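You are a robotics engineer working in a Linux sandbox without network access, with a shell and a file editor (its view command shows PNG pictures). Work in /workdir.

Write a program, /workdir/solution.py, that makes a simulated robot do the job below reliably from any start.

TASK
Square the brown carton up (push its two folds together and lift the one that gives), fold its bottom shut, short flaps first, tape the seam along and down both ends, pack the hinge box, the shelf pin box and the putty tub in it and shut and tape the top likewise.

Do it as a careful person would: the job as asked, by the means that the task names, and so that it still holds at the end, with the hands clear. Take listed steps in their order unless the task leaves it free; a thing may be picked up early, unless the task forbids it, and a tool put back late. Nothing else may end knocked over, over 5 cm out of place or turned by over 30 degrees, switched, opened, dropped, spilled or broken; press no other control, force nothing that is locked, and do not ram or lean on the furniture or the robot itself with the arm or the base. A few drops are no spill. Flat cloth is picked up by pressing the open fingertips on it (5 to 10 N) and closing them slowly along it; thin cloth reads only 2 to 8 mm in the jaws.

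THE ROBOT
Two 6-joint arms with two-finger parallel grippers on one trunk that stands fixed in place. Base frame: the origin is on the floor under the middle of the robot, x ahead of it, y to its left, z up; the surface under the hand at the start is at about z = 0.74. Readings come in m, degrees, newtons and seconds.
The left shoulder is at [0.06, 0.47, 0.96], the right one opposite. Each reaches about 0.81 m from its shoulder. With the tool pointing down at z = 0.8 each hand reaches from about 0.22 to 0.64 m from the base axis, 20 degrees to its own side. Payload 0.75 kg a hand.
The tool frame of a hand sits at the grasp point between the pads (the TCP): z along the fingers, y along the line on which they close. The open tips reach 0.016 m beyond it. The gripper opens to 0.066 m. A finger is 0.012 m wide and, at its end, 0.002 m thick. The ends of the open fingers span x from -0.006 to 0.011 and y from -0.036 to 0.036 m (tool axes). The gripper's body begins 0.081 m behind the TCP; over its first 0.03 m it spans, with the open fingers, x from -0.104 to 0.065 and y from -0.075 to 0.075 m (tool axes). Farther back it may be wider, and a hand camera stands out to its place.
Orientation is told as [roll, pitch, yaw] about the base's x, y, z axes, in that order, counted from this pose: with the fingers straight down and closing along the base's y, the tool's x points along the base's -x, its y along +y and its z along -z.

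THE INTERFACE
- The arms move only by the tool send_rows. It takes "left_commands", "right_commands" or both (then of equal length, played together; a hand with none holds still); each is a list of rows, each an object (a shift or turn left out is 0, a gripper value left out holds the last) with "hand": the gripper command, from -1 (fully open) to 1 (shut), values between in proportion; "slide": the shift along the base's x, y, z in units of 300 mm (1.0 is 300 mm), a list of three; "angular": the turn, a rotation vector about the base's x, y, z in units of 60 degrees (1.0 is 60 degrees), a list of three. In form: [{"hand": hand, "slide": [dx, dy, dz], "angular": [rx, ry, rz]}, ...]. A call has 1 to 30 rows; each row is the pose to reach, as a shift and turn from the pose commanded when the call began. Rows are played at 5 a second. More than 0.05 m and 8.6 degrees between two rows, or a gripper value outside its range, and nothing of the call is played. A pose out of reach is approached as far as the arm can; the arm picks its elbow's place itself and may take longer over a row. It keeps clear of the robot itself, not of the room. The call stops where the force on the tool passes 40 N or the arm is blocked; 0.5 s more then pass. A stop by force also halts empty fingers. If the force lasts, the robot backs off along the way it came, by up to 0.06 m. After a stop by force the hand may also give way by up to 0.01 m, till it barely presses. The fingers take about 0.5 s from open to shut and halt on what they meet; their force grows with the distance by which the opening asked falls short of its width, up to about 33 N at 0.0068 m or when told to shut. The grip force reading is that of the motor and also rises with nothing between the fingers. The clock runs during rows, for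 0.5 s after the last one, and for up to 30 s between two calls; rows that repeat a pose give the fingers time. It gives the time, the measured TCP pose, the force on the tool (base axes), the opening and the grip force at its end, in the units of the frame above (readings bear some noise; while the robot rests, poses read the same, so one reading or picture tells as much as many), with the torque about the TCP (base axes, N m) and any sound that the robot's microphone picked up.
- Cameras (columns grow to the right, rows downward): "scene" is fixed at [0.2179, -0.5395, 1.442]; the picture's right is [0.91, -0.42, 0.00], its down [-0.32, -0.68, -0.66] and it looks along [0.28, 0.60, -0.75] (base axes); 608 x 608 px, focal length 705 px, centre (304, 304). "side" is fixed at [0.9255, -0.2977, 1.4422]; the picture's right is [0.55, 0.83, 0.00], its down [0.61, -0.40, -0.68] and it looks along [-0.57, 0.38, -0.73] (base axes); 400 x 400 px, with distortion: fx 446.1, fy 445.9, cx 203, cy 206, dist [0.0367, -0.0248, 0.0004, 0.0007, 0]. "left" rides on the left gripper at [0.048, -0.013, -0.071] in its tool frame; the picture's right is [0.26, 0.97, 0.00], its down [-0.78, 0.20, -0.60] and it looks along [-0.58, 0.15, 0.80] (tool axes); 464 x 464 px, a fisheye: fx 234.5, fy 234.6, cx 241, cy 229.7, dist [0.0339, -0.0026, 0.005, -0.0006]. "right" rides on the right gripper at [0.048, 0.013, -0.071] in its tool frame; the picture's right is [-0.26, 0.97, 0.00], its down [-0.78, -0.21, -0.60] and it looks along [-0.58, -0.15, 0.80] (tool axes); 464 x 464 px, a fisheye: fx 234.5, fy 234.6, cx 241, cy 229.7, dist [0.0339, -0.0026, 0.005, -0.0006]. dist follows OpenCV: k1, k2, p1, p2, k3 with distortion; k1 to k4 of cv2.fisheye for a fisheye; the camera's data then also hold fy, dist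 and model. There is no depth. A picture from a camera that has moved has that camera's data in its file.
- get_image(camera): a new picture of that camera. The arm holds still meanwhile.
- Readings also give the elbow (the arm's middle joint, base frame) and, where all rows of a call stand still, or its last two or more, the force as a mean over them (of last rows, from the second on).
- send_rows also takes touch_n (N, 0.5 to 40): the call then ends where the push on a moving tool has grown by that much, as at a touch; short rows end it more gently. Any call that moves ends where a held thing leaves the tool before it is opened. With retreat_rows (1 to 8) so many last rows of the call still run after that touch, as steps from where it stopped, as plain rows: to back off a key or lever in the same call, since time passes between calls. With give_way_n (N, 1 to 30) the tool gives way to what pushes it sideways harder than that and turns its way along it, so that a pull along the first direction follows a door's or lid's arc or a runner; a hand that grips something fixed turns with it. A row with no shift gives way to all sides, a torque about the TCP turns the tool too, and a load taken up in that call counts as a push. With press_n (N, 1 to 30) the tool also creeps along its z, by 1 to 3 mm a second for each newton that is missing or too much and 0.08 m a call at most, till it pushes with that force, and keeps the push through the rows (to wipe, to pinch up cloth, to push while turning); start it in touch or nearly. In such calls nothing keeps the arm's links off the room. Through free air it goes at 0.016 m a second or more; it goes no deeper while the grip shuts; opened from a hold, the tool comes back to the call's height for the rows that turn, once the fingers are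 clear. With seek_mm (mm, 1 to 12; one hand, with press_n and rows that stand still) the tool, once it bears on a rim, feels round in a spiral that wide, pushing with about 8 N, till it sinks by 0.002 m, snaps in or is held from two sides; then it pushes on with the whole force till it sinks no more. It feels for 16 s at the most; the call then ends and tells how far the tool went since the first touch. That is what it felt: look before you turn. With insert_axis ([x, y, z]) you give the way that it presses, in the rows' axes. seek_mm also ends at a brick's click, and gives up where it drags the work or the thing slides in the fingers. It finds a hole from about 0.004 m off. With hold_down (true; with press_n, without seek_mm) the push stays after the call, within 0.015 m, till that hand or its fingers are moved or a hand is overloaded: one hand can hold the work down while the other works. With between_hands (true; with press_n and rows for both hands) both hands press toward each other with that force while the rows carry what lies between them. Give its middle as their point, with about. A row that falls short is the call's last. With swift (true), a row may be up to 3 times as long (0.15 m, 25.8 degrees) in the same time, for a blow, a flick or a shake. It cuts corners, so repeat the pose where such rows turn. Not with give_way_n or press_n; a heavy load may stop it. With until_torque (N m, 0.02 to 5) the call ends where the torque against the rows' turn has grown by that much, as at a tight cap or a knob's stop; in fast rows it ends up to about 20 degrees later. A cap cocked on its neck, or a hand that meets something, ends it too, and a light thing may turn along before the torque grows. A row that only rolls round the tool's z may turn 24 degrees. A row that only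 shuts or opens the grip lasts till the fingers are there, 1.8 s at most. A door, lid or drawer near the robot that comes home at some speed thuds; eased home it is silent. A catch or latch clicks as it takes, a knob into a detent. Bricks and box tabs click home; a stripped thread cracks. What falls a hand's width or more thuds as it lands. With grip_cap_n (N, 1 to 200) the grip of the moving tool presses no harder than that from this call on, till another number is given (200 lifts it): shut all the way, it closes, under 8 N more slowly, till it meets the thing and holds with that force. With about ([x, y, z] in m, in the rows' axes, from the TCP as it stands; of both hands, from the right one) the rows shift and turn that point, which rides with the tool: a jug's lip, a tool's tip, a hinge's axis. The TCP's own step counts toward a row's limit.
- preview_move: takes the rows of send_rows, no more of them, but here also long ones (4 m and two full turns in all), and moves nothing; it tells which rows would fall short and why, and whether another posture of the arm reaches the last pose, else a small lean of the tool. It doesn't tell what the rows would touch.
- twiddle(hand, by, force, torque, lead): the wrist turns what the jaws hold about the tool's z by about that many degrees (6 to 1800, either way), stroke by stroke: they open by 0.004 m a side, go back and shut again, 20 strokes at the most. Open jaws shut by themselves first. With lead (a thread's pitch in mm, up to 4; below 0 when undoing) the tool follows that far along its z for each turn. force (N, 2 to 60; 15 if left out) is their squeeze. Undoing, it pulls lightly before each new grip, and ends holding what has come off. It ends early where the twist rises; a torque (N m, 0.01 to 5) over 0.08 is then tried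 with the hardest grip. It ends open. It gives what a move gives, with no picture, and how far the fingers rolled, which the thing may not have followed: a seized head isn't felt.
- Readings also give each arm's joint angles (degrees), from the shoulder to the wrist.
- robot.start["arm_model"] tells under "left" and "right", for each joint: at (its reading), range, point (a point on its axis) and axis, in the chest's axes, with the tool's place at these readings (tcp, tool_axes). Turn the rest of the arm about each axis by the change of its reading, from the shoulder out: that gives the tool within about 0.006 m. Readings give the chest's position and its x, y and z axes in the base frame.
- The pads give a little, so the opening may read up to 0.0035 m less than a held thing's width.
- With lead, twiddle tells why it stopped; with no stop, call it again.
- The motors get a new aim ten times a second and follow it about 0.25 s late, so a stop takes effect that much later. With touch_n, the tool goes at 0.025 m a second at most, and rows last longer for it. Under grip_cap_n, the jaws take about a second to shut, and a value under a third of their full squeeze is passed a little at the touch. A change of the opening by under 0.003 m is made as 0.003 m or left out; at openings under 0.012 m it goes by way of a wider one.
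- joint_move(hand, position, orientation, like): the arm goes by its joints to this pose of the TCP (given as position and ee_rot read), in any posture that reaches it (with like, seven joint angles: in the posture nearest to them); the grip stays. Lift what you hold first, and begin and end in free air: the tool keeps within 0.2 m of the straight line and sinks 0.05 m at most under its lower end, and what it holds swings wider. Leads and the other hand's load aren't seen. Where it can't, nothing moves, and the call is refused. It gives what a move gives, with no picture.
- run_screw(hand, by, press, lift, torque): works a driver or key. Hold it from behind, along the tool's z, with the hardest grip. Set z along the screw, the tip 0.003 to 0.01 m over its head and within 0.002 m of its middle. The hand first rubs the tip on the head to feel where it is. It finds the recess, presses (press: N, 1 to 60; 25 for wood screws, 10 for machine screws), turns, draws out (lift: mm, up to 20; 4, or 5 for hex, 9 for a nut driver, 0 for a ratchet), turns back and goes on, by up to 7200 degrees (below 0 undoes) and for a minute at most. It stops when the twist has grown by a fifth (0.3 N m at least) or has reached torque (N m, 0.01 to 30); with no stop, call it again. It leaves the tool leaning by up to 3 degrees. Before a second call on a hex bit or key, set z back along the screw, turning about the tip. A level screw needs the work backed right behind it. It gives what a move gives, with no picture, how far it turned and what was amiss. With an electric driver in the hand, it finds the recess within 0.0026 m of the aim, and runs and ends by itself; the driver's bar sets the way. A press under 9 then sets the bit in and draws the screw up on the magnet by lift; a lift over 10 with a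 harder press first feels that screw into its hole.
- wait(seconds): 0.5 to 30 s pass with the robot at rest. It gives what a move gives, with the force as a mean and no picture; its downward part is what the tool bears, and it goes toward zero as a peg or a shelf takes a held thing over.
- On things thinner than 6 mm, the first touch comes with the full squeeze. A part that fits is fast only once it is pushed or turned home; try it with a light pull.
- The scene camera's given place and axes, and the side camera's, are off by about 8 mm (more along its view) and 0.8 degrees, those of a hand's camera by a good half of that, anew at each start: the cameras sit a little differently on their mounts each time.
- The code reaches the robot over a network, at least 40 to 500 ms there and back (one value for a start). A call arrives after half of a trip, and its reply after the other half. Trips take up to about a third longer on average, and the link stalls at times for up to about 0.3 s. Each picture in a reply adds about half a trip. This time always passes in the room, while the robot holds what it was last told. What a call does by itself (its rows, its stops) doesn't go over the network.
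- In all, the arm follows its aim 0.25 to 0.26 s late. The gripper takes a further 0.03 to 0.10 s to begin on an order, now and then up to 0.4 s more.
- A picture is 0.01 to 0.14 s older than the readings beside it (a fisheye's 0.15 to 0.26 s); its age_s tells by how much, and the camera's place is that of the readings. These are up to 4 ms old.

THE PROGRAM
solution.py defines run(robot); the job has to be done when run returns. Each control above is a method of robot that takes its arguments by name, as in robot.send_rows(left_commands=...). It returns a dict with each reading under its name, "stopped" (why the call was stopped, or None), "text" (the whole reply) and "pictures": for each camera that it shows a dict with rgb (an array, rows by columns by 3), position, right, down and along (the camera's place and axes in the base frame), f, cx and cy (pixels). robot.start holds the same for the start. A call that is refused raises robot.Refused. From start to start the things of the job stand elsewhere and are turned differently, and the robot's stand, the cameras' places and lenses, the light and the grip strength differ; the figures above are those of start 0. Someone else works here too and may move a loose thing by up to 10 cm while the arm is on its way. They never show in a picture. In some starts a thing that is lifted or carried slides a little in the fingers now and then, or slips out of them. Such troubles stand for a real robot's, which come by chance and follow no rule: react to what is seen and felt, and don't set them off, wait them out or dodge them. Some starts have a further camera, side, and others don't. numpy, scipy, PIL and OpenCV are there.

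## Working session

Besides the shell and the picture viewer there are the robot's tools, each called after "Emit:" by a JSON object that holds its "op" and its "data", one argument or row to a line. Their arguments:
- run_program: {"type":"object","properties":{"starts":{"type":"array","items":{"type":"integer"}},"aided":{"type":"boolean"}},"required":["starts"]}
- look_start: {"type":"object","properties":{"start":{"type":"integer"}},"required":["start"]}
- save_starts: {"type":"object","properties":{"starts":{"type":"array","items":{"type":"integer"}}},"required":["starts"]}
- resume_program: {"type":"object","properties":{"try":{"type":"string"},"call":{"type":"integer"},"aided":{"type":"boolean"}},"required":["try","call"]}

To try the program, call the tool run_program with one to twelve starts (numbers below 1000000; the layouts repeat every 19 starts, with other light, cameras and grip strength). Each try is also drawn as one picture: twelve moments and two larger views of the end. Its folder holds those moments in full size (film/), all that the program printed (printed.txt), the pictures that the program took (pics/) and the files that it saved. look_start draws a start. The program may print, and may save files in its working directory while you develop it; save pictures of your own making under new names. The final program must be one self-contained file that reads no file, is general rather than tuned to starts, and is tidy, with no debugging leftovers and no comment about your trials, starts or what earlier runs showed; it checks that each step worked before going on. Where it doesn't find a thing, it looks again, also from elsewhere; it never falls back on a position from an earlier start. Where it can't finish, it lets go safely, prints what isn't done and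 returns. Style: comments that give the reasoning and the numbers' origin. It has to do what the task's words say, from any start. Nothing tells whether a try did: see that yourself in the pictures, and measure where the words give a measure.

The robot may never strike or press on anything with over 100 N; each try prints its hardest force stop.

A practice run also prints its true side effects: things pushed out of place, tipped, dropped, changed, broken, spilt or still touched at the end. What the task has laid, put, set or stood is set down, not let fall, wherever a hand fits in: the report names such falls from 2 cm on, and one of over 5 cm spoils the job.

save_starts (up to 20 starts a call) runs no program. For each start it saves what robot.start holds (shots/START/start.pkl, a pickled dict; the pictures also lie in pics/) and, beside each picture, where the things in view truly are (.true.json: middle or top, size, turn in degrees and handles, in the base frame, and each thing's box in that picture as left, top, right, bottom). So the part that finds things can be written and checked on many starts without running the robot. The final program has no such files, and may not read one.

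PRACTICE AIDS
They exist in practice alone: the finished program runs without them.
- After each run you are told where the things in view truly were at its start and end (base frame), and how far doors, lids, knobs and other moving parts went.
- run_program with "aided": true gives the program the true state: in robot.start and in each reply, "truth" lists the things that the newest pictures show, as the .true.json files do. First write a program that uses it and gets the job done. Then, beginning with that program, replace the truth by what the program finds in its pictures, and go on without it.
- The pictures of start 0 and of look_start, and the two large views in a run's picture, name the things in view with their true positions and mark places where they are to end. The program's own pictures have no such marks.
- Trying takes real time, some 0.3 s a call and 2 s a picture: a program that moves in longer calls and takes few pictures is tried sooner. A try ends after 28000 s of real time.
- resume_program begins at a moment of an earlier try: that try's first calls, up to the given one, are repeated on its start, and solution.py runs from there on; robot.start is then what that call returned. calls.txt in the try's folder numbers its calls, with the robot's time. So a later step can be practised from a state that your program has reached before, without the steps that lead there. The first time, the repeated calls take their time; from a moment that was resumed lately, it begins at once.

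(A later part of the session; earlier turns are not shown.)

```bash
cd /workdir && cat src/f_tape.py src/g_pack.py
```

```text
# ---------------------------------------------------------------- taking the gun up and laying it down
GUN_STANDS = vec(0.40, -0.34)
# The forearm's roll, the wrist's bend and the hand's roll. Only bent backward like this
# has the wrist the range to go from the lying gun through the whole taping stroke.
WRIST_BACK, WRIST_AHEAD = (-170, -60, 10), (0, 80, 30)


def off_the_stop(arm, poses):
    """The first of these poses that keeps the forearm's roll 7 degrees off its stop, with the wrist bent back."""
    return next((pose for pose in poses if -168 < arm.joints_for(pose, WRIST_BACK)[3] < -45), poses[-1])


def on_handle(arm, gun):
    """Deep on the handle, next to the heavy roll, and leaning sideways no more than the wrist needs."""
    return off_the_stop(arm, [Pose(gun.p + gun.R @ (HOLD - ROLLER),
                                   gun.R @ turn(lean * X) @ turn(8 * Y) @ turn(180 * Z) @ DOWN) for lean in range(4, 18)])


def standing_up(arm, gun):
    """The gun from lying to standing on its roller. The table bears it, or it would pivot in the jaws."""
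    yaw, way = atan2(gun.R[1, 0], gun.R[0, 0]), []
    for k in np.linspace(0, 1, 11):
        p = vec(*(gun.p[:2] + k * (GUN_STANDS - gun.p[:2])), TABLE + 0.029 * cos(90 * k) + 0.018 * sin(90 * k))
        R = turn((yaw - (120 + yaw) * k**2) * Z) @ turn(90 * k * Y)
        way.append(off_the_stop(arm, [Pose(p + (rocked - R) @ ROLLER, rocked, min(1.5, 15 * k) * Z)
                                      for rocked in (R @ turn(lean * X) for lean in range(25))]))
    return way


GUN_HANGS = Pose(vec(0.44, -0.3, 0.86), turn(-120 * Z) @ turn(90 * Y), 3 * Z)      # it weighs 3 N


def holds_gun(body):
    return 0.018 < body.right.width < 0.028      # the handle reads 22 mm


def take_gun(body, gun):
    """Grip the handle; gives where the gun lay."""
    p, R, _ = on_handle(body.right, gun)
    body.swing_wrist("right", Pose(p + 0.16 * Z, turn(10 * X) @ R), WRIST_BACK)
    body.move(grip=opening(0.044), right=Pose(p + 0.07 * Z, R))
    close, contrast = fit_lying_gun(body.look("right"))
    if contrast < SURE or np.linalg.norm(close.p - gun.p) > 0.03:
        raise Hindered("the tape gun is no longer where it was seen")
    p, R, _ = on_handle(body.right, close)
    for up in 0.045, 0:
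        body.move(0.035, right=Pose(p + up * Z, R))
        body.settle("right")
    body.grip("right", SHUT)
    if not holds_gun(body):
        raise Hindered("the jaws missed the tape gun")
    body.right.steer(close)
    return close


def sight_gun(body):
    """The gun gives in the jaws; steer by where the left hand sees it now. Gives that picture."""
    view, = body.look("left")
    if not holds_gun(body):
        raise Hindered("the tape gun has slipped out")
    gun, contrast = fit_held_gun(view, body.right.tips)
    if contrast > 0.12:      # glints break up much of the outline
        body.right.steer(gun)
    return view


def lay_gun_down(body, place):
    """Stand it on the table and let it sink onto its side. By now it has slid out by about a centimetre."""
    body.right.steer(in_jaws(body.right.tips, slid=0.01))
    way = standing_up(body.right, place)[::-1]
    way = [GUN_HANGS, way[0]._replace(p=way[0].p + 0.03 * Z), *way]
    for _ in range(5):
        with body.attempt():
            if holds_gun(body):
                p, R, _ = body.right.pose
                on_table = p[2] < TABLE + 0.05
                first = np.argmax([np.trace(pose.R.T @ R) for pose in way[2:]]) + 2 if on_table else 0
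                body.move(0.07, right=way[first:])
            return


def leave_gun(body):
    body.right.steer()
    body.grip("right", opening(0.044))
    p, R, _ = body.right.aim
    body.move(0.08, right=[Pose(p + 0.07 * Z, R), Pose(vec(*p[:2], max(p[2], 0.92)), turn(10 * X) @ R)])
    body.swing_wrist("right", Pose(vec(0.38, -0.25, 1.04), leaning("right", 20, 0)), WRIST_AHEAD)


# ---------------------------------------------------------------- taping
FOR_TAPING = vec(WORK_X, -0.012, 44)      # turned so, the whole seam is within the right arm's reach
WALL = END + 0.0125      # the roller's axle when it bears on a short wall


def on_seam(carton, y, z, lean=0, ahead=0, down=0, twist=0):
    """The roller's axle, z above the shut flaps, with the handle leaning ahead by so much. The jaws hold only
    0.2 N m against a sideways swing; headed 4 degrees to the left, the wall's push cancels that of the tape's pull."""
    R = turn(-lean * X) @ turn(184 * Z) @ turn(90 * Y)
    wrung = R @ turn(-twist * Z)
    return carton.pose(vec(0, y, z + BOARD / 2) + (wrung - R) @ (ROLLER - HOLD), wrung, vec(0, ahead, 3 - down))


def roll(body, carton, *stations, speed=0.03):
    """Under load the roller trails by up to 0.03 m."""
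    body.move(speed, right=[on_seam(carton, *station) for station in stations], within=0.04)


def astride(carton, y, z, push=0):
    """The open left hand with a fingertip on each long flap."""
    return carton.pose(vec(0, y, z + 0.007), leaning("left", 30, -90), -push * Z)


def beside_seam(carton, z, push=0):
    """The left hand holds the carton down at its far edge, out of the gun's way."""
    return carton.pose(vec(0.06, 0.01, z + 0.009), turn(-55 * Z) @ leaning("left", 75, 0), -push * Z)


def wring(body, carton, y, z, lean):
    """Press the roller on a short wall by rolling the hand; gives the rest of that station. Tape takes from
    4 N on; 1.05 N m make 6 N. The handle pries the jaws apart, so a weak grip has to roll farther."""
    sense = -np.sign(y)
    roll(body, carton, (y, z, lean), (y, z, lean, 5 * sense))
    for twist in range(12, 33, 4):
        roll(body, carton, (y, z, lean, 5 * sense, 0, sense * twist), speed=0.05)
        if abs(body.right.twist) > 1.05:
            break
    return lean, 5 * sense, 0, sense * twist


def tape_up_first_end(body, carton):
    roll(body, carton, (-0.145, -0.054, 2), speed=0.08)
    body.settle("right", within=0.003)
    roll(body, carton, (-WALL, 0.002, *wring(body, carton, -WALL, -0.054, 2)), speed=0.02)
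    roll(body, carton, (-WALL, -0.004, 2, 3), (-0.132, -0.004, 2), (-0.132, 0.045), (-0.1, 0.045), speed=0.06)
    sight_gun(body)
    roll(body, carton, (-0.1, 0.025))
    body.settle("right", within=0.003)
    # The first stroke begins so near the edge that the roller may drop off it; the second is safe.
    for start, end in (-0.106, -0.087), (-0.093, -0.066):
        roll(body, carton, (start, 0.03), (start, 0.012), (start, 0.012, 0, 0, 8), (end, 0.012, 0, 0, 8))


def tape_down_last_end(body, carton):
    """Leaning by 55 degrees the roller bears on the wall; raising the handle brings the blade down and cuts."""
    roll(body, carton, (0.108, 0.012, 20), (0.108, 0.025, 20), (0.135, 0.025, 55), (0.137, -0.004, 55), speed=0.05)
    body.settle("right", within=0.003)
    lean, ahead, _, twist = wring(body, carton, WALL, -0.004, 55)
    roll(body, carton, (WALL, -0.054, lean, ahead, 0, twist), speed=0.02)
    # A little higher up, or the roll would come to rest on the carton's edge first.
    roll(body, carton, (WALL, -0.04, 32, ahead, 0, twist))
    roll(body, carton, (WALL, -0.04, 45, 0, 0, twist / 2), (0.137, -0.04, 45, 0, 0, twist / 3), speed=0.05)


def tape(body, carton):
    body.right.steer(in_jaws(body.right.tips))
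    body.move(0.08, right=[GUN_HANGS, on_seam(carton, -0.19, 0.03)])
    body.move(grip=OPEN, left=astride(carton, 0, 0.07))
    body.settle("left")
    if Sight([sight_gun(body)], card).contrast(carton.faces(), 15) < 0.25:
        raise Hindered("the carton is no longer where it was seen")
    body.move(0.04, left=[astride(carton, 0, 0.04), astride(carton, 0, 0.002, 14)])
    tape_up_first_end(body, carton)
    # The first few centimetres of tape already hold both flaps.
    body.move(left=[astride(carton, 0, 0.012), astride(carton, 0.03, 0.052)])
    body.move(grip=SHUT, left=beside_seam(carton, 0.04))
    body.move(0.04, left=beside_seam(carton, 0, 15))
    roll(body, carton, (0.0, 0.012, 10, 0, 8))
    roll(body, carton, (0.11, 0.012, 14, 0, 8))
    tape_down_last_end(body, carton)


def lift_off(body, carton):
    """The gun rises clear of the carton and comes back over it, slowly: the arm is near full stretch."""
    for _ in range(3):
        with body.attempt():
            p, R, _ = body.right.aim
            if holds_gun(body) and (p - carton.rim) @ carton.R[:, 1] > -0.17:
                body.move(0.025, right=Pose(vec(*p[:2], carton.rim[2] + 0.075), R, 3 * Z))
                roll(body, carton, (-0.17, 0.075), speed=0.05)
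            break
    p, R, _ = body.left.aim
    body.move(0.08, left=[Pose(p, R), Pose(vec(*p[:2], max(p[2], carton.rim[2] + 0.09)), R)])


def inspect_tape(body, carton):
    """Where the tape is missing from the seam and the first 6 cm of both ends."""
    body.move(left=carton.pose(vec(0.03, 0.2, 0.12), turn(-20 * Z) @ leaning("left", 50, 0)),
              right=carton.pose(vec(-0.04, -0.25, 0.11), turn(-15 * Z) @ leaning("right", 50, 0)))
    return bare_spots(body.look(*HANDS), carton)


def seal(body, carton, bench):
    """Tape the seam until it is seen covered."""
    for _ in range(5):
        carton, gun = shift(body, carton, bench, FOR_TAPING, (0.045, 0.022, 4)), find_gun(body)
        with body.attempt():
            gun = take_gun(body, gun)
            if np.linalg.norm(gun.p - bench.gun.p) > 0.04:      # else it is only as it was laid back
                bench.gun = gun
            body.move(0.08, right=standing_up(body.right, gun))
            tape(body, carton)
        lift_off(body, carton)
        lay_gun_down(body, bench.gun)
        leave_gun(body)
        carton = find_carton(body, carton._replace(short=90, long=90), carton)
        if carton.long > 65 and not inspect_tape(body, carton):
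            return carton._replace(short=90, long=90)
    raise Unfinished("the tape does not cover the whole seam")


# ---------------------------------------------------------------- packing
def over_good(good, top, up=0):
    """Across its width at its middle, 8 mm deep, with the hand pitched as it will be in the carton."""
    yaw = -70 if good.colour is yellow else wrap(atan2(top.R[1, 0], top.R[0, 0]) + 45, 180) - 45
    R = turn(yaw * Z) @ leaning("left", 0, 0, -good.pitch)
    return Pose(top.p + (up - 0.008) * Z - 0.0035 * R[:, 0], R)


def in_carton(carton, good, z):
    """The gripper's 0.15 m rail goes in along the seam, so the hand tilts to reach toward an end. Its pitch keeps
    the bracket high. The good enters midway between the long flaps, then moves on to make room for the camera."""
    x, y = good.berth
    return carton.pose(vec(np.interp(z, (0.035, 0.075), (x, x - 0.016)), y, z), leaning("left", -280 * y, 0, -good.pitch))


def holds(body, good):
    return abs(body.left.width - good.size[1]) < 0.006


def pick_up(body, good, far):
    body.move(left=[over_good(good, far, 0.2), over_good(good, far, 0.06)])
    top, contrast = fit_good(body.look("left"), good)
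    if contrast < SURE or np.linalg.norm(top.p - far.p) > 0.035:
        raise Hindered(f"the {good.name} is no longer where it was seen")
    body.move(0.06, left=over_good(good, top, 0.02))
    body.settle("left")
    body.move(0.04, left=over_good(good, top))
    body.settle("left")
    body.grip("left", SHUT, grip_cap_n=14)      # light card and thin plastic
    if not holds(body, good):
        body.grip("left", OPEN)
        raise Hindered(f"the jaws missed the {good.name}")
    body.move(0.12, left=over_good(good, top, 0.2))


def put_in(body, carton, good):
    """The bracket comes to rest on the far flap with the good about a centimetre over the floor."""
    body.move(0.12, left=in_carton(carton, good, 0.13))
    body.settle("left")
    body.move(0.06, left=[in_carton(carton, good, z) for z in (0.075, 0.035, 0.13 * abs(good.berth[1]) - 0.072)])
    if not holds(body, good):
        raise Hindered(f"the {good.name} has slipped out")
    body.grip("left", opening(good.size[1] + 0.01))
    body.move(0.08, left=[in_carton(carton, good, z) for z in (0.035, 0.13)])


def pack(body, carton, bench, good):
    for _ in range(5):
        carton, packed = shift(body, carton, bench, bench.for_packing, (0.03, 0.035, 13)), False
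        body.move(right=Pose(vec(0.39, carton.y - 0.26, 1.07), leaning("right", 42, 0, 6)))
        try:
            top = find_good(body, good)
        except Unfinished:
            if lies_inside(overlook(body, carton.y), carton, good):      # it slipped out over the carton
                return carton
            raise
        with body.attempt("left"):
            pick_up(body, good, top)
        for _ in range(3):
            if holds(body, good):
                with body.attempt("left"):
                    put_in(body, carton, good)
                    packed = True
        body.grip("left", OPEN, grip_cap_n=200)
        carton = find_carton(body, carton)
        if packed:
            return carton
    raise Unfinished(f"the {good.name} is not in the carton")


# ---------------------------------------------------------------- the job
def run(robot):
    body = Body(robot)
    to_do = ["square the carton up", "fold the bottom shut", "tape the bottom",
             *(f"pack the {good.name}" for good in GOODS), "fold the top shut", "tape the top"]
    try:
        for _ in job(body):
            print("Done:", to_do.pop(0))
    except (Unfinished, Hindered) as reason:
        body.right.steer()
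        body.withdraw(*HANDS)
        print(f"Gave up, as {reason}. Not done:", "; ".join(to_do))


def job(body):
    """Yields after each of the task's steps."""
    carton, bench = survey(body), Bench(body)
    carton = square_up(body, carton, bench)
    yield
    carton = tip_over(body, carton, bench)
    carton = fold_shut(body, carton, bench)
    yield
    carton = seal(body, carton, bench)
    yield
    for _ in range(2):
        carton = tip_over(body, carton, bench)
    for good in GOODS:
        carton = pack(body, carton, bench, good)
        yield
    carton = fold_shut(body, carton, bench)
    yield
    seal(body, carton, bench)
    yield
```

```bash
cd /workdir && cat dry.py dsum.py mk.sh lg.sh
```

```text
"""kinematic dry run of solution.py: python3 dry.py [-v]"""
import sys,pickle,copy
from scipy.spatial import cKDTree
exec(compile(open('/workdir/solution.py').read(),'solution.py','exec'))
DRY=True; print=builtins.print; _cf=Arm.command_for
def box(lo,hi,d=.008):
    g=[np.linspace(a,b,max(2,int((b-a)/d)+2)) for a,b in zip(lo,hi)]
    P=np.stack(np.meshgrid(*g,indexing='ij'),-1); m=np.ones(P.shape[:3],bool); m[1:-1,1:-1,1:-1]=0; return P[m]
BODY={'rail':box((-.025,-.075,.095),(.025,.075,.125)),'bracket':np.r_[box((-.10,-.025,.105),(-.06,.025,.15)),box((-.12,-.025,.125),(-.03,.025,.155))],'cam':box((.025,-.025,.09),(.065,.025,.115)),'wrist':box((-.035,-.035,.125),(.035,.035,.24),.014)}
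def cloud(a,w):
    p,R=forward(a.hand,a.goal+a.error[:6]); out=dict(BODY)
    out['finger']=np.array([(x,s*y,h) for h in np.arange(0,.091,.0075) for s in (1,-1) for x in np.linspace(max(-.002-.385*h,-.032),min(.009+.25*h,.03),4) for y in (w/2+.087*h,w/2+min(.003+.385*h,.025))])
    out={k:p+(v*(1,1,-1)+TIP*Z)@R.T for k,v in out.items()}
    q=a.goal; e=(SHOULDER+UPPER_ARM*(turn(q[0]*Z)@turn((q[1]+ELBOW_KINK-90)*Y))[:,0])*(1,-SIDE[a.hand],1); wr=p-WRIST_TO_TCP*R[:,2]
    F=axes(e-wr,Z+.01*X); out['fore']=wr+box((-.03,-.03,0),(.03,.03,.33),.02)@F.T
    if np.linalg.norm(a.point)>.1:
        G=R@a.frame; r=p+R@a.point; t=np.linspace(0,6.28,30)
        g=np.r_[box((-.06,-.011,-.015),(.06,.011,.015)),box((.222,-.045,-.027),(.247,-.005,.027)),*[np.c_[.129+.055*np.cos(t),.027+.055*np.sin(t),0*t+z] for z in (-.027,0,.027)]]
        out['gun']=r+(g-ROLLER)@G.T
    return out
def carton_cloud(rim,short=None,long=None):
    short=rim.short if short is None else short; long=rim.long if long is None else long
    P=[box((-.0785,-.1135,TABLE-rim.rim[2] if not rim.lying else -.178),(.0785,.1135,0),.005)]; P[0]=P[0][(abs(P[0][:,0])>.078)|(abs(P[0][:,1])>.113)]
    for s in (1,-1):
        for r in np.linspace(0,.076,14):
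            P+=[np.array([(s*(.077-r*sin(long)),y,r*cos(long)) for y in np.linspace(-.107,.107,40)]),np.array([(x,s*(.112-r*sin(short)),r*cos(short)-.0035) for x in np.linspace(-.072,.072,28)])]
    return rim.rim+np.concatenate(P)@rim.R.T
WORLD={}
def world(name,*a,**k):
    if not a: WORLD.pop(name,0)
    else: WORLD[name]=cKDTree(carton_cloud(*a,**k) if name=='carton' else box(*a))
GYAW=float(([a[2:] for a in sys.argv if a[:2]=='g=']+[8])[0]); FLATC=vec(.38,float(([a[2:] for a in sys.argv if a[:2]=='y=']+[-.02])[0]),0); import warnings; warnings.simplefilter('ignore')
world('goods',(.22,FLATC[1]+.279,.74),(.56,.46,.792)); world('roll',(.3,-.45,.74),(.5,FLATC[1]-.213,.798))
lg={}; W={'left':.066,'right':.066}; last={}
def note(k,v,lim):
    if v<lim: lg[k]=min(lg.get(k,9e9),v)
def check(a,pose):
    q0=a.goal; out=_cf(a,pose); q=a.goal; h=a.hand[0].upper()
    qc=inverse(a.hand,*out,q)
    note(h+' elbow',min(q[2],qc[2]),42); note(h+' q6',abs(q[4]),10); note(h+' -step',-np.abs(q-q0).max()*(not fake.jumping),-22)
    for i,m in enumerate(np.minimum(q-JOINT_MIN,JOINT_MAX-q)):
        if i!=2: note(f'{h} lim{(1,2,4,5,6,7)[i]}',m,9)
    fake.clouds[a.hand].append(copy.copy(a))
    return out
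Arm.command_for=check
class Fake:
    Refused=RuntimeError; jumping=False
    def __init__(s): s.start=pickle.load(open('shots/0/start.pkl','rb')); s.clouds={h:[] for h in HANDS}; s.t=0; s.start['truth']=None
    def reply(s,arms=None):
        r={'stopped':None}
        for h in HANDS:
            q=arms[h]['goal'] if arms else S.body.arms[h].goal; p,R=forward(h,q)
            r.update({h+'_position':p,h+'_ee_rot':Rotation.from_matrix(R@DOWN).as_euler('xyz',degrees=True),h+'_joint angles':np.insert(q,2,0),h+'_wrist_force':[0,0,0],h+'_moment':R[:,2]*getattr(s,'M',0),h+'_width':max(W[h],getattr(s,'held',0)*(h=='left'))})
        return r
    def scan(s):
        n=max(map(len,s.clouds.values())); s.t+=n/5+.7
        for i in sorted({*range(0,n,2),n-1}):
            C={h:cloud(s.clouds[h][i] if len(s.clouds[h])>i else S.body.arms[h],W[h]) for h in HANDS}
            T=cKDTree(np.concatenate(list(C['right'].values())))
            for k,P in C['left'].items(): note('hands:'+k,T.query(P,distance_upper_bound=.03)[0].min()*1000,22)
            for h in HANDS:
                if not s.clouds[h]: continue
                for k,P in C[h].items():
                    t=h[0].upper()+k+'/'
                    if k!='finger': note(t+'table',(P[:,2].min()-TABLE)*1000,12)
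                    note(t+'plate',np.maximum(P[:,0]-.17,P[:,2]-.83).min()*1000,12)
                    note(t+'placard',np.maximum(.61+(P[:,2]-.74)*.3-P[:,0],np.maximum(abs(P[:,1])-.26,P[:,2]-1.02)).min()*1000,12)
                    for w,T in WORLD.items():
                        if k!='finger' and not (k=='gun' and (w=='roll' or 'tape' in where(3))): note(t+w,T.query(P,distance_upper_bound=.02)[0].min()*1000,9)
        if lg or '-v' in sys.argv:
            print(f'<{S.n+1}>',where(4).split('<',2)[2],', '.join(f'{k} {v:.0f}' for k,v in lg.items()),*([h[0].upper()+i3(a.goal) for h,a in S.body.arms.items() if s.clouds[h]] if '-v' in sys.argv else []))
        lg.clear(); s.clouds={h:[] for h in HANDS}
    def send_rows(s,**k):
        for h in HANDS:
            rows=k.get(h+'_commands',[]); prev=(np.zeros(3),np.eye(3))
            for r in rows:
                now=(vec(*r['slide'])*.3,turn(vec(*r['angular'])*60))
                note(h+' -rowmm',-np.linalg.norm(now[0]-prev[0])*1000,-47); note(h+' -rowdeg',-np.linalg.norm(turn_of(now[1]@prev[1].T)),-8.2); prev=now
                if 'hand' in r: W[h]=float(np.clip(.03-.04*r['hand'],0,.066))
        s.scan(); return s.reply()
    def joint_move(s,**k): lg.pop(k['hand'][0].upper()+' -step',0); s.scan(); s.t+=3; return s.reply()
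    def wait(s,seconds): s.t+=seconds; return s.reply()
    def get_image(s,camera): return {'pictures':s.start['pictures']}
fake=Fake()
if RESUME: fake.start.update(fake.reply(pickle.loads(RESUME)['arms']))
def arg(k,d): return float(([a[len(k)+1:] for a in sys.argv if a.startswith(k+'=')]+[d])[0])
def survey(b):
    for x,y,z,*t in SURVEY: b.move(**{h: Pose(vec(x, SIDE[h] * y, z), leaning(h, *t)) for h in HANDS})
    return Carton(arg('x',.38),FLATC[1]-.075,arg('yaw',0),True,0,0,0,2)
Body.look=lambda b,*h:[None]*len(h)
class Sight:
    def __init__(s,*a): pass
    def contrast(s,*a): return 1
def fit_carton(v,g):
    c=g[0]; k=where(2).split('<')[1].split(':')[0]; world('carton')
    if not c.lying and (c.yaw>30 or c.lower and not c.short): world('carton',c,*((90,90) if c.yaw>30 else ()))
    return c,1
fit_lying_gun=lambda v:(lying_gun(arg('gx',.43),FLATC[1]-arg('gap',.213)-.055,GYAW),1)
fit_held_gun=lambda v,t:(Pose(in_jaws(t,arg('piv',-2),.005).p,in_jaws(t).R),1); bare_spots=lambda *a:[]; lies_inside=lambda *a:True
def fit_good(v,g): fake.held=g.size[1]; return Pose(vec(arg('px',.43)-.085*GOODS.index(g),arg('py',.38),.752+g.size[2]),turn(arg('pyaw',90)*Z)),1
holds_gun=lambda b:W['right']<.03
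_os=on_seam
def on_seam(c,*a):
    fake.M=2*(len(a)>5 and abs(a[5])>=arg('tw',26)); return _os(c,*a)

if __name__=='__main__':
    run(fake); print('time',round(fake.t),'calls',S.n)
"""python3 dsum.py REGEX 'args1' 'args2' ... : worst dry-run figures among calls matching REGEX"""
import sys,re,subprocess
from concurrent.futures import ThreadPoolExecutor
def one(a):
    w={}
    o=subprocess.run('python3 dry.py '+a,shell=True,capture_output=True,text=True)
    for l in o.stdout.splitlines():
        m=re.match(r'<(\d+)> (\S+) (.*)',l)
        if m and re.search(sys.argv[1],m[2]):
            for it in m[3].split(', '):
                k,v=it.rsplit(' ',1)
                if k in('Rgun/carton','Rgun/table') or ('lim' in k and float(v)>=5): continue
                if float(v)<w.get(k,(9e9,))[0]: w[k]=(float(v),m[2].split('<')[0],m[1])
    return a+' | '+', '.join(f'{k} {v:.0f}@{s[:9]}{s[s.index(":"):]}' for k,(v,s,n) in w.items())+o.stderr[-300:]+' '.join(l[:200] for l in o.stdout.splitlines() if re.search('EXC|Gave|Backing',l))[:300]
for r in ThreadPoolExecutor(4).map(one,sys.argv[2:]): print(r)
#!/bin/bash
# ./mk.sh ex/eN.py [mark.pkl]
cd /workdir; (cat src/*.py dbg/spy.py; python3 -c "
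import sys
print('RESUME =', repr(open(sys.argv[1],'rb').read()) if len(sys.argv)>1 else None)" $2; cat $1) > solution.py; python3 -m py_compile solution.py
[ -n "$2" ] && python3 -c "from dev import *;print('call',pickle.load(open('$2','rb'))['n'])"; true
#!/bin/bash
# ./lg.sh RUN : short logs (drops good-looking vision lines)
for d in /workdir/runs/$1*; do echo "== ${d##*/}"; python3 - $d/log.txt ${2:-45} <<'P'
import sys,re
rolls=[]; n=k=0
for l in open(sys.argv[1]):
    l=l.rstrip(); q=re.search(r' q(-?[\d.]+)',l); e=re.search(r'err\(([^)]*)\)',l); e=max(abs(float(x)) for x in e[1].split()) if e else 0
    if '  roll' in l:
        m=re.match(r'\[\d+\]\s+roll (\(.*?\)) (\(.*?\)) (-?\d+) slip',l); t=m[2]+'r'*l.count('rip')+'S'*l.count('snap')
        if rolls and m[1]==last and 'S' not in rolls[-1]: rolls[-1]=t+'w'*(rolls[-1].count('w')+1)
        else: rolls.append(t)
        last=m[1]; continue
    if "Done:" in l or "Backing off: stopped" in l: continue
    if q and float(q[1])>.6 and e<8 and re.search('find_g|pick_up|take_gun|pack:',l): continue
    if 'gun moved' in l and float(q[1])>.42 and e<11: continue
    if rolls: print('  rolls',*rolls); rolls=[]
    if q and float(q[1])>.6 and e<6: l=re.sub(r' err\([^)]*\) q[\d.]+','',l).replace(' w90','')
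    n+=1
    if n<=int(sys.argv[2]) and "KEY" not in l or "KEY" in l and (k:=k+1)<3: print(l[:130])
P
done
```

```bash
cd /workdir && cat dbg/spy.py; cat src/a_geom.py | head -70; ls runs | tail -20
```

```text
# ---- development only
import pickle, sys, builtins, traceback
for _k, _v in list(globals().items()):
    if isinstance(_v, type) and _v.__module__ == __name__: _v.__module__ = 'builtins'; setattr(builtins, _k, _v)
np.set_printoptions(precision=3, suppress=True, linewidth=170)
LOG = []; DRY = False
def log(*a): LOG.append(f'[{S.n}] ' + ' '.join(map(str, a))); DRY and builtins.print(LOG[-1])
def print(*a): log('PRINT', *a)
def where(k=1):
    f = sys._getframe(); out = []
    while f:
        if f.f_globals is globals() and f.f_code.co_name not in ('f', 'w', 'move', 'call', 'where', 'note', 'both', 'look', '<genexpr>', 'roll', '<lambda>') and f.f_code.co_name[0] != '_': out.append(f'{f.f_code.co_name}:{f.f_lineno - f.f_code.co_firstlineno}')
        f = f.f_back
    return '<'.join(out[:k])
class Spy:
    def __init__(s, robot):
        s.r = robot; s.start = robot.start; s.Refused = robot.Refused; s.n = 0; s.truth = {}; s.seen = set(); s.pics = []; s.calls = []; s.body = None; s.heard = []; s.rest = {}
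    def note(s, rep):
        T = {t['name'].replace('brown carton ', ''): t for t in rep.get('truth') or []}
        if T: s.truth.update(T); s.seen = set(T)
        for k, h in (('red tape gun', 'right'), ('returns board', ''), *((g.name, 'left') for g in GOODS)):
            if k in T:
                c = vec(*T[k]['centre']); held = h and .015 < rep.get(h + '_width', s.body.arms[h].width if s.body else 1) < .056 and (h == 'right' or np.linalg.norm(c - s.body.arms[h].reading[0]) < .25)
                boxed = h == 'left' and 'inside' in s.truth and np.linalg.norm((c - s.truth['inside']['top'])[:2]) < .13
                if k in s.rest and np.linalg.norm(c - s.rest[k]) > .004 and not held and not boxed: log('MOVED', k, mm(s.rest[k]), mm(c), 't', T[k].get('tilt'), where(2))
                if k not in s.rest or np.linalg.norm(c - s.rest[k]) > .004: s.rest[k] = c
    def __getattr__(s, name):
        def f(**kw):
            try: rep = getattr(s.r, name)(**kw)
            except s.Refused as e: log('REFUSED', where(2), e); raise
            s.n += 1; s.note(rep)
            if rep.get('stopped'): log('STOP', where(2), rep['stopped'][:100])
            if rep.get('heard'): s.heard.append(rep['heard'])
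            for k in rep:
                if k not in s.start and k not in ('taken', 'stops so far', 'heard') and not k.startswith('stopped') and 'mean force' not in k and 'joints allow' not in k: log('KEY', where(2), k[:28], ':', str(rep[k])[:90])
            if name == 'get_image':
                c = kw['camera']; a = s.body.arms.get(c)
                s.pics.append(dict(n=s.n, tag=where(2), cam=c, data={k: v for k, v in rep['pictures'][c].items() if k != 'rgb'}, joints=a and a.joints, error=a and a.error, cast=a and a.cast, truth=dict(s.truth), seen=s.seen, poses={h: a.pose for h, a in s.body.arms.items()}))
            elif 'left_position' in rep:
                s.calls.append(dict(n=s.n, where=where(2), rep={k: v for k, v in rep.items() if k not in ('pictures', 'text')}, arms={h: dict(a.__dict__) for h, a in s.body.arms.items()}))
            return rep
        return f
def mm(v): return '(' + ' '.join(f'{a * 1000:.0f}' for a in v) + ')'
def i3(v): return mm(np.array(v) / 1000)
def state():
    T = {k: S.truth[k] for k in S.seen}; out = []
    for n, t in sorted(T.items(), key=lambda a: a[0].split()[::-1]):
        if 'flap' in n and min(abs(t['now']), abs(t['now'] - 91)) > 1.5: out.append(''.join(w[0] for w in n.split()[:2]).upper() + f"={t['now']:.0f}")
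    w = [t['now'] if n != 'back wall' else 180 - t['now'] for n, t in T.items() if 'wall' in n]
    if w and abs(w[0] - 90) > 1.5: out.append(f'W={w[0]:.0f}')
    h = S.heard; S.heard = []
    return ' '.join(out + h)
def st(tag='', hs=HANDS):
    log(tag, ' '.join(h[0].upper() + mm(a.pose[0]) + 'e' + mm(a.pose[0] - a.aim[0]) + 'F' + i3(a.force) for h, a in S.body.arms.items() if h in hs), state())
def mark(name, **more):
    if not DRY: pickle.dump(dict(n=S.n, arms={h: dict(a.__dict__) for h, a in S.body.arms.items()}, truth=S.truth, **more), open(f'mark_{name}.pkl', 'wb'))
def gun_true(G0):
    t=S.truth['red tape gun']; c=np.array(t['centre']); h=np.array(t['handles'][0])
    def res(x):
        G=turn(x)@G0
        return np.r_[(G@vec(0.0931,0.0176,0)-(c-h))*1000, wrap(atan2(G[1,0],G[0,0])-t['yaw'])*math.hypot(G[0,0],G[1,0])*1.5, (acos(G[2,2])-t['tilt'])*1.5, x*0.005]
    G=turn(least_squares(res,np.ones(3)).x)@G0
    return Pose((h+c-G@vec(0.0931,0.0176,0))/2+G@vec(.2346,-.033,0),G)
def true_carton(c):
    T = S.truth; w = [T[k]['centre'] for k in ('brown carton', 'back wall')] if {'brown carton', 'back wall'} <= S.seen else [T[k]['centre'] for k in ('left wall', 'right wall')]
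    if c.wall < 80 and 'left wall' in T: w = [T[k]['pivot'] for k in ('front top flap', 'front bottom flap')]
    return c.at((*np.mean(w, 0)[:2], c.yaw + wrap(T.get('brown carton', T.get('inside'))['yaw'] - 90 - c.yaw, 180)))
def after(name):
    def deco(hook):
        fn = globals()[name]
        def w(*a, **k):
            out = fn(*a, **k)
            try: DRY or hook(out, *a)
            except Exception as e: S.truth and log('hook', name, repr(e))
            return out
        globals()[name] = w
    return deco
def _carton(c):
    return f'{mm(c[:2])} {c.yaw:.0f} {"lying" if c.lying else ""} s{c.short} l{c.long} w{c.wall:.0f}' + (' err' + i3(np.subtract(c[:3], true_carton(c)[:3]) * (1000, 1000, 1)) if S.truth else '')
@after('survey')
def _(c, b): log('flat', _carton(c), *[i3(a.error[:6]) for a in b.arms.values()])
@after('fit_carton')
def _(out, views, guesses): S.pics[-1]['guesses'] = [tuple(g) for g in guesses]; mark(S.n, c=out[0]); log(where(2).split('<')[1], _carton(out[0]), f'q{out[1]:.2f}', state())
@after('fit_lying_gun')
def _(out, views): g = out[0]; log(where(), mm(g.p[:2]), round(atan2(g.R[1, 0], g.R[0, 0])), f'q{out[1]:.2f}', 'err' + mm(g.p - gun_true(g.R).p) if S.truth else '')
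@after('fit_held_gun')
def _(out, v, tips): g = out[0]; log('   ', where(2).split('<')[1], 'gun moved', mm(g.R.T @ (g.p - S.body.right.pose.p)), f'q{out[1]:.2f}', 'err' + mm(g.R.T @ (g.p - gun_true(g.R).p)) if S.truth else '')
@after('fit_good')
def _(out, views, g): log(where(), g.name, mm(out[0].p), f'q{out[1]:.2f}', 'err' + mm(out[0].p - S.truth[g.name]['centre'] - g.size[2] / 2 * Z) if S.truth else '')
@after('bare_spots')
def _(out, views, c): S.pics[-1]['carton'] = tuple(c); log('BARE', out)
def _goods(c): return ' '.join(f"{k[:5]}{mm(c.R.T @ (vec(*t['centre']) - vec(c.x, c.y, 0)))}t{t.get('tilt')}" for k, t in S.truth.items() if k in S.seen and k in [g.name for g in GOODS] and abs(t['centre'][1] - c.y) < .15)
@after('lies_inside')
def _(out, views, c, g): log('inside', out, _goods(c))
@after('pack')
def _(out, b, c, bench, g): log('packed', _goods(true_carton(out)))
@after('roll')
def _(out, b, c, *stn):
    a = b.right; t = gun_true(a.pose.R) if S.truth else a.pose; G = c.R.T @ t.R
    if S.truth: c = true_carton(c)
    log('  roll', mm(stn[-1][:2]), mm(c.R.T @ (t.p - c.rim - .002 * Z)), round(atan2(-G[1, 0], -G[2, 0])), 'slip', mm(c.R.T @ (t.p - a.pose.p)), jaws(c), state())
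def jaws(c=None):
    if not S.truth: return ''
    a = S.body.right; p, R = forward('right', a.joints + a.error[:6]); g = gun_true(a.pose.R); H = R @ DOWN @ turn(180 * Z)
    out = 'jaw' + i3(turn_of(H.T @ g.R)) + mm(g.R.T @ (p + TIP * R[:, 2] - g.p) + ROLLER) + f" M{(H.T @ S.calls[-1]['rep']['right_moment'])[2] * 100:.0f}"
    if c: c = true_carton(c); z = c.R.T @ g.R[:, 2]; out += f' head{atan2(-z[1], -z[0]):.0f} tilt{atan2(-z[2], -z[0]):.0f}'
    return out
_contrast = Sight.contrast
def _c(s, *a):
    q = _contrast(s, *a)
    if q < .62 and where().split(':')[0] in ('reach_folds', 'tape', 'survey'): log('  check', where(), f'{q:.2f}')
    return q
Sight.contrast = _c
_init = Body.__init__
def _i(b, robot): _init(b, robot); S.body = b
Body.__init__ = _i
_run = run
def run(robot):
    global S, M
    S = Spy(robot); S.note(robot.start)
    try:
        if 'main' in globals():
            b = Body(S)
            if RESUME:
                M = pickle.loads(RESUME); S.n = M['n']; S.truth = {**M['truth'], **S.truth}; b.unsure = set()
                for h in HANDS: b.arms[h].__dict__.update(M['arms'][h])
                b.read(robot.start)
            main(b)
        else: _run(S)
    except Exception as e: log('EXC', repr(e), [f'{f.name}:{f.lineno}' for f in traceback.extract_tb(e.__traceback__)][1:])
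    finally:
        if not DRY:
            pickle.dump(S.pics, open('pics.pkl', 'wb')); pickle.dump(S.calls, open('calls.pkl', 'wb')); open('log.txt', 'w').write('\n'.join(LOG) + '\n'); builtins.print(LOG[-1])
import math
from collections import namedtuple
from contextlib import contextmanager, suppress

import cv2
import numpy as np
from scipy.optimize import least_squares, minimize
from scipy.spatial.transform import Rotation, Slerp

# ---------------------------------------------------------------- geometry
HANDS = ("left", "right")
SIDE = {"left": 1, "right": -1}          # sign of y on each arm's own side
X, Y, Z = np.eye(3)
DOWN = np.diag([-1.0, 1.0, -1.0])        # tool axes at roll = pitch = yaw = 0
TABLE = 0.74
TIP = 0.016                              # the fingertips reach this far beyond the TCP


def vec(*a):
    return np.array(a, float)


def unit(v):
    return np.asarray(v, float) / np.linalg.norm(v, axis=-1, keepdims=True)


def sin(deg):
    return math.sin(math.radians(deg))


def cos(deg):
    return math.cos(math.radians(deg))


def atan2(y, x):
    return math.degrees(math.atan2(y, x))


def acos(c):
    return math.degrees(math.acos(max(-1.0, min(1.0, c))))


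def wrap(deg, period=360):
    return (deg + period / 2) % period - period / 2


def turn(rotvec):
    """Rotation matrix of a rotation vector in degrees, as in turn(30 * Z)."""
    return cv2.Rodrigues(np.radians(np.asarray(rotvec, float)))[0]


def turn_of(R):
    return Rotation.from_matrix(R).as_rotvec(degrees=True)


def axes(z, y):
    """Tool axes with the fingers along z, closing as nearly along y as they can."""
    z = unit(z)
    y = unit(y - z * (z @ y))
    return np.stack([np.cross(y, z), y, z], 1)


# ---------------------------------------------------------------- arm kinematics
# Link lengths and ranges are those of robot.start["arm_model"]; the left arm mirrors the right.
SHOULDER = vec(0.06, -0.47, 0.96)
UPPER_ARM, FOREARM, WRIST_TO_TCP, ELBOW_KINK = 0.3059, 0.300, 0.1997, 11.31
JOINT_MIN = vec(-175, -104, 2, -175, -105, -175)
JOINT_MAX = vec(175, 70, 178, 175, 126, 175)


053_start5
053_start6
053_start7
054_start4
054_start5
054_start7
054_start8
055_start5
056_start5
057_start5
058_start5
059_start5
060_start5
061_start5
062_start5
063_start5
064_start13
064_start4
064_start8
064_start9
```

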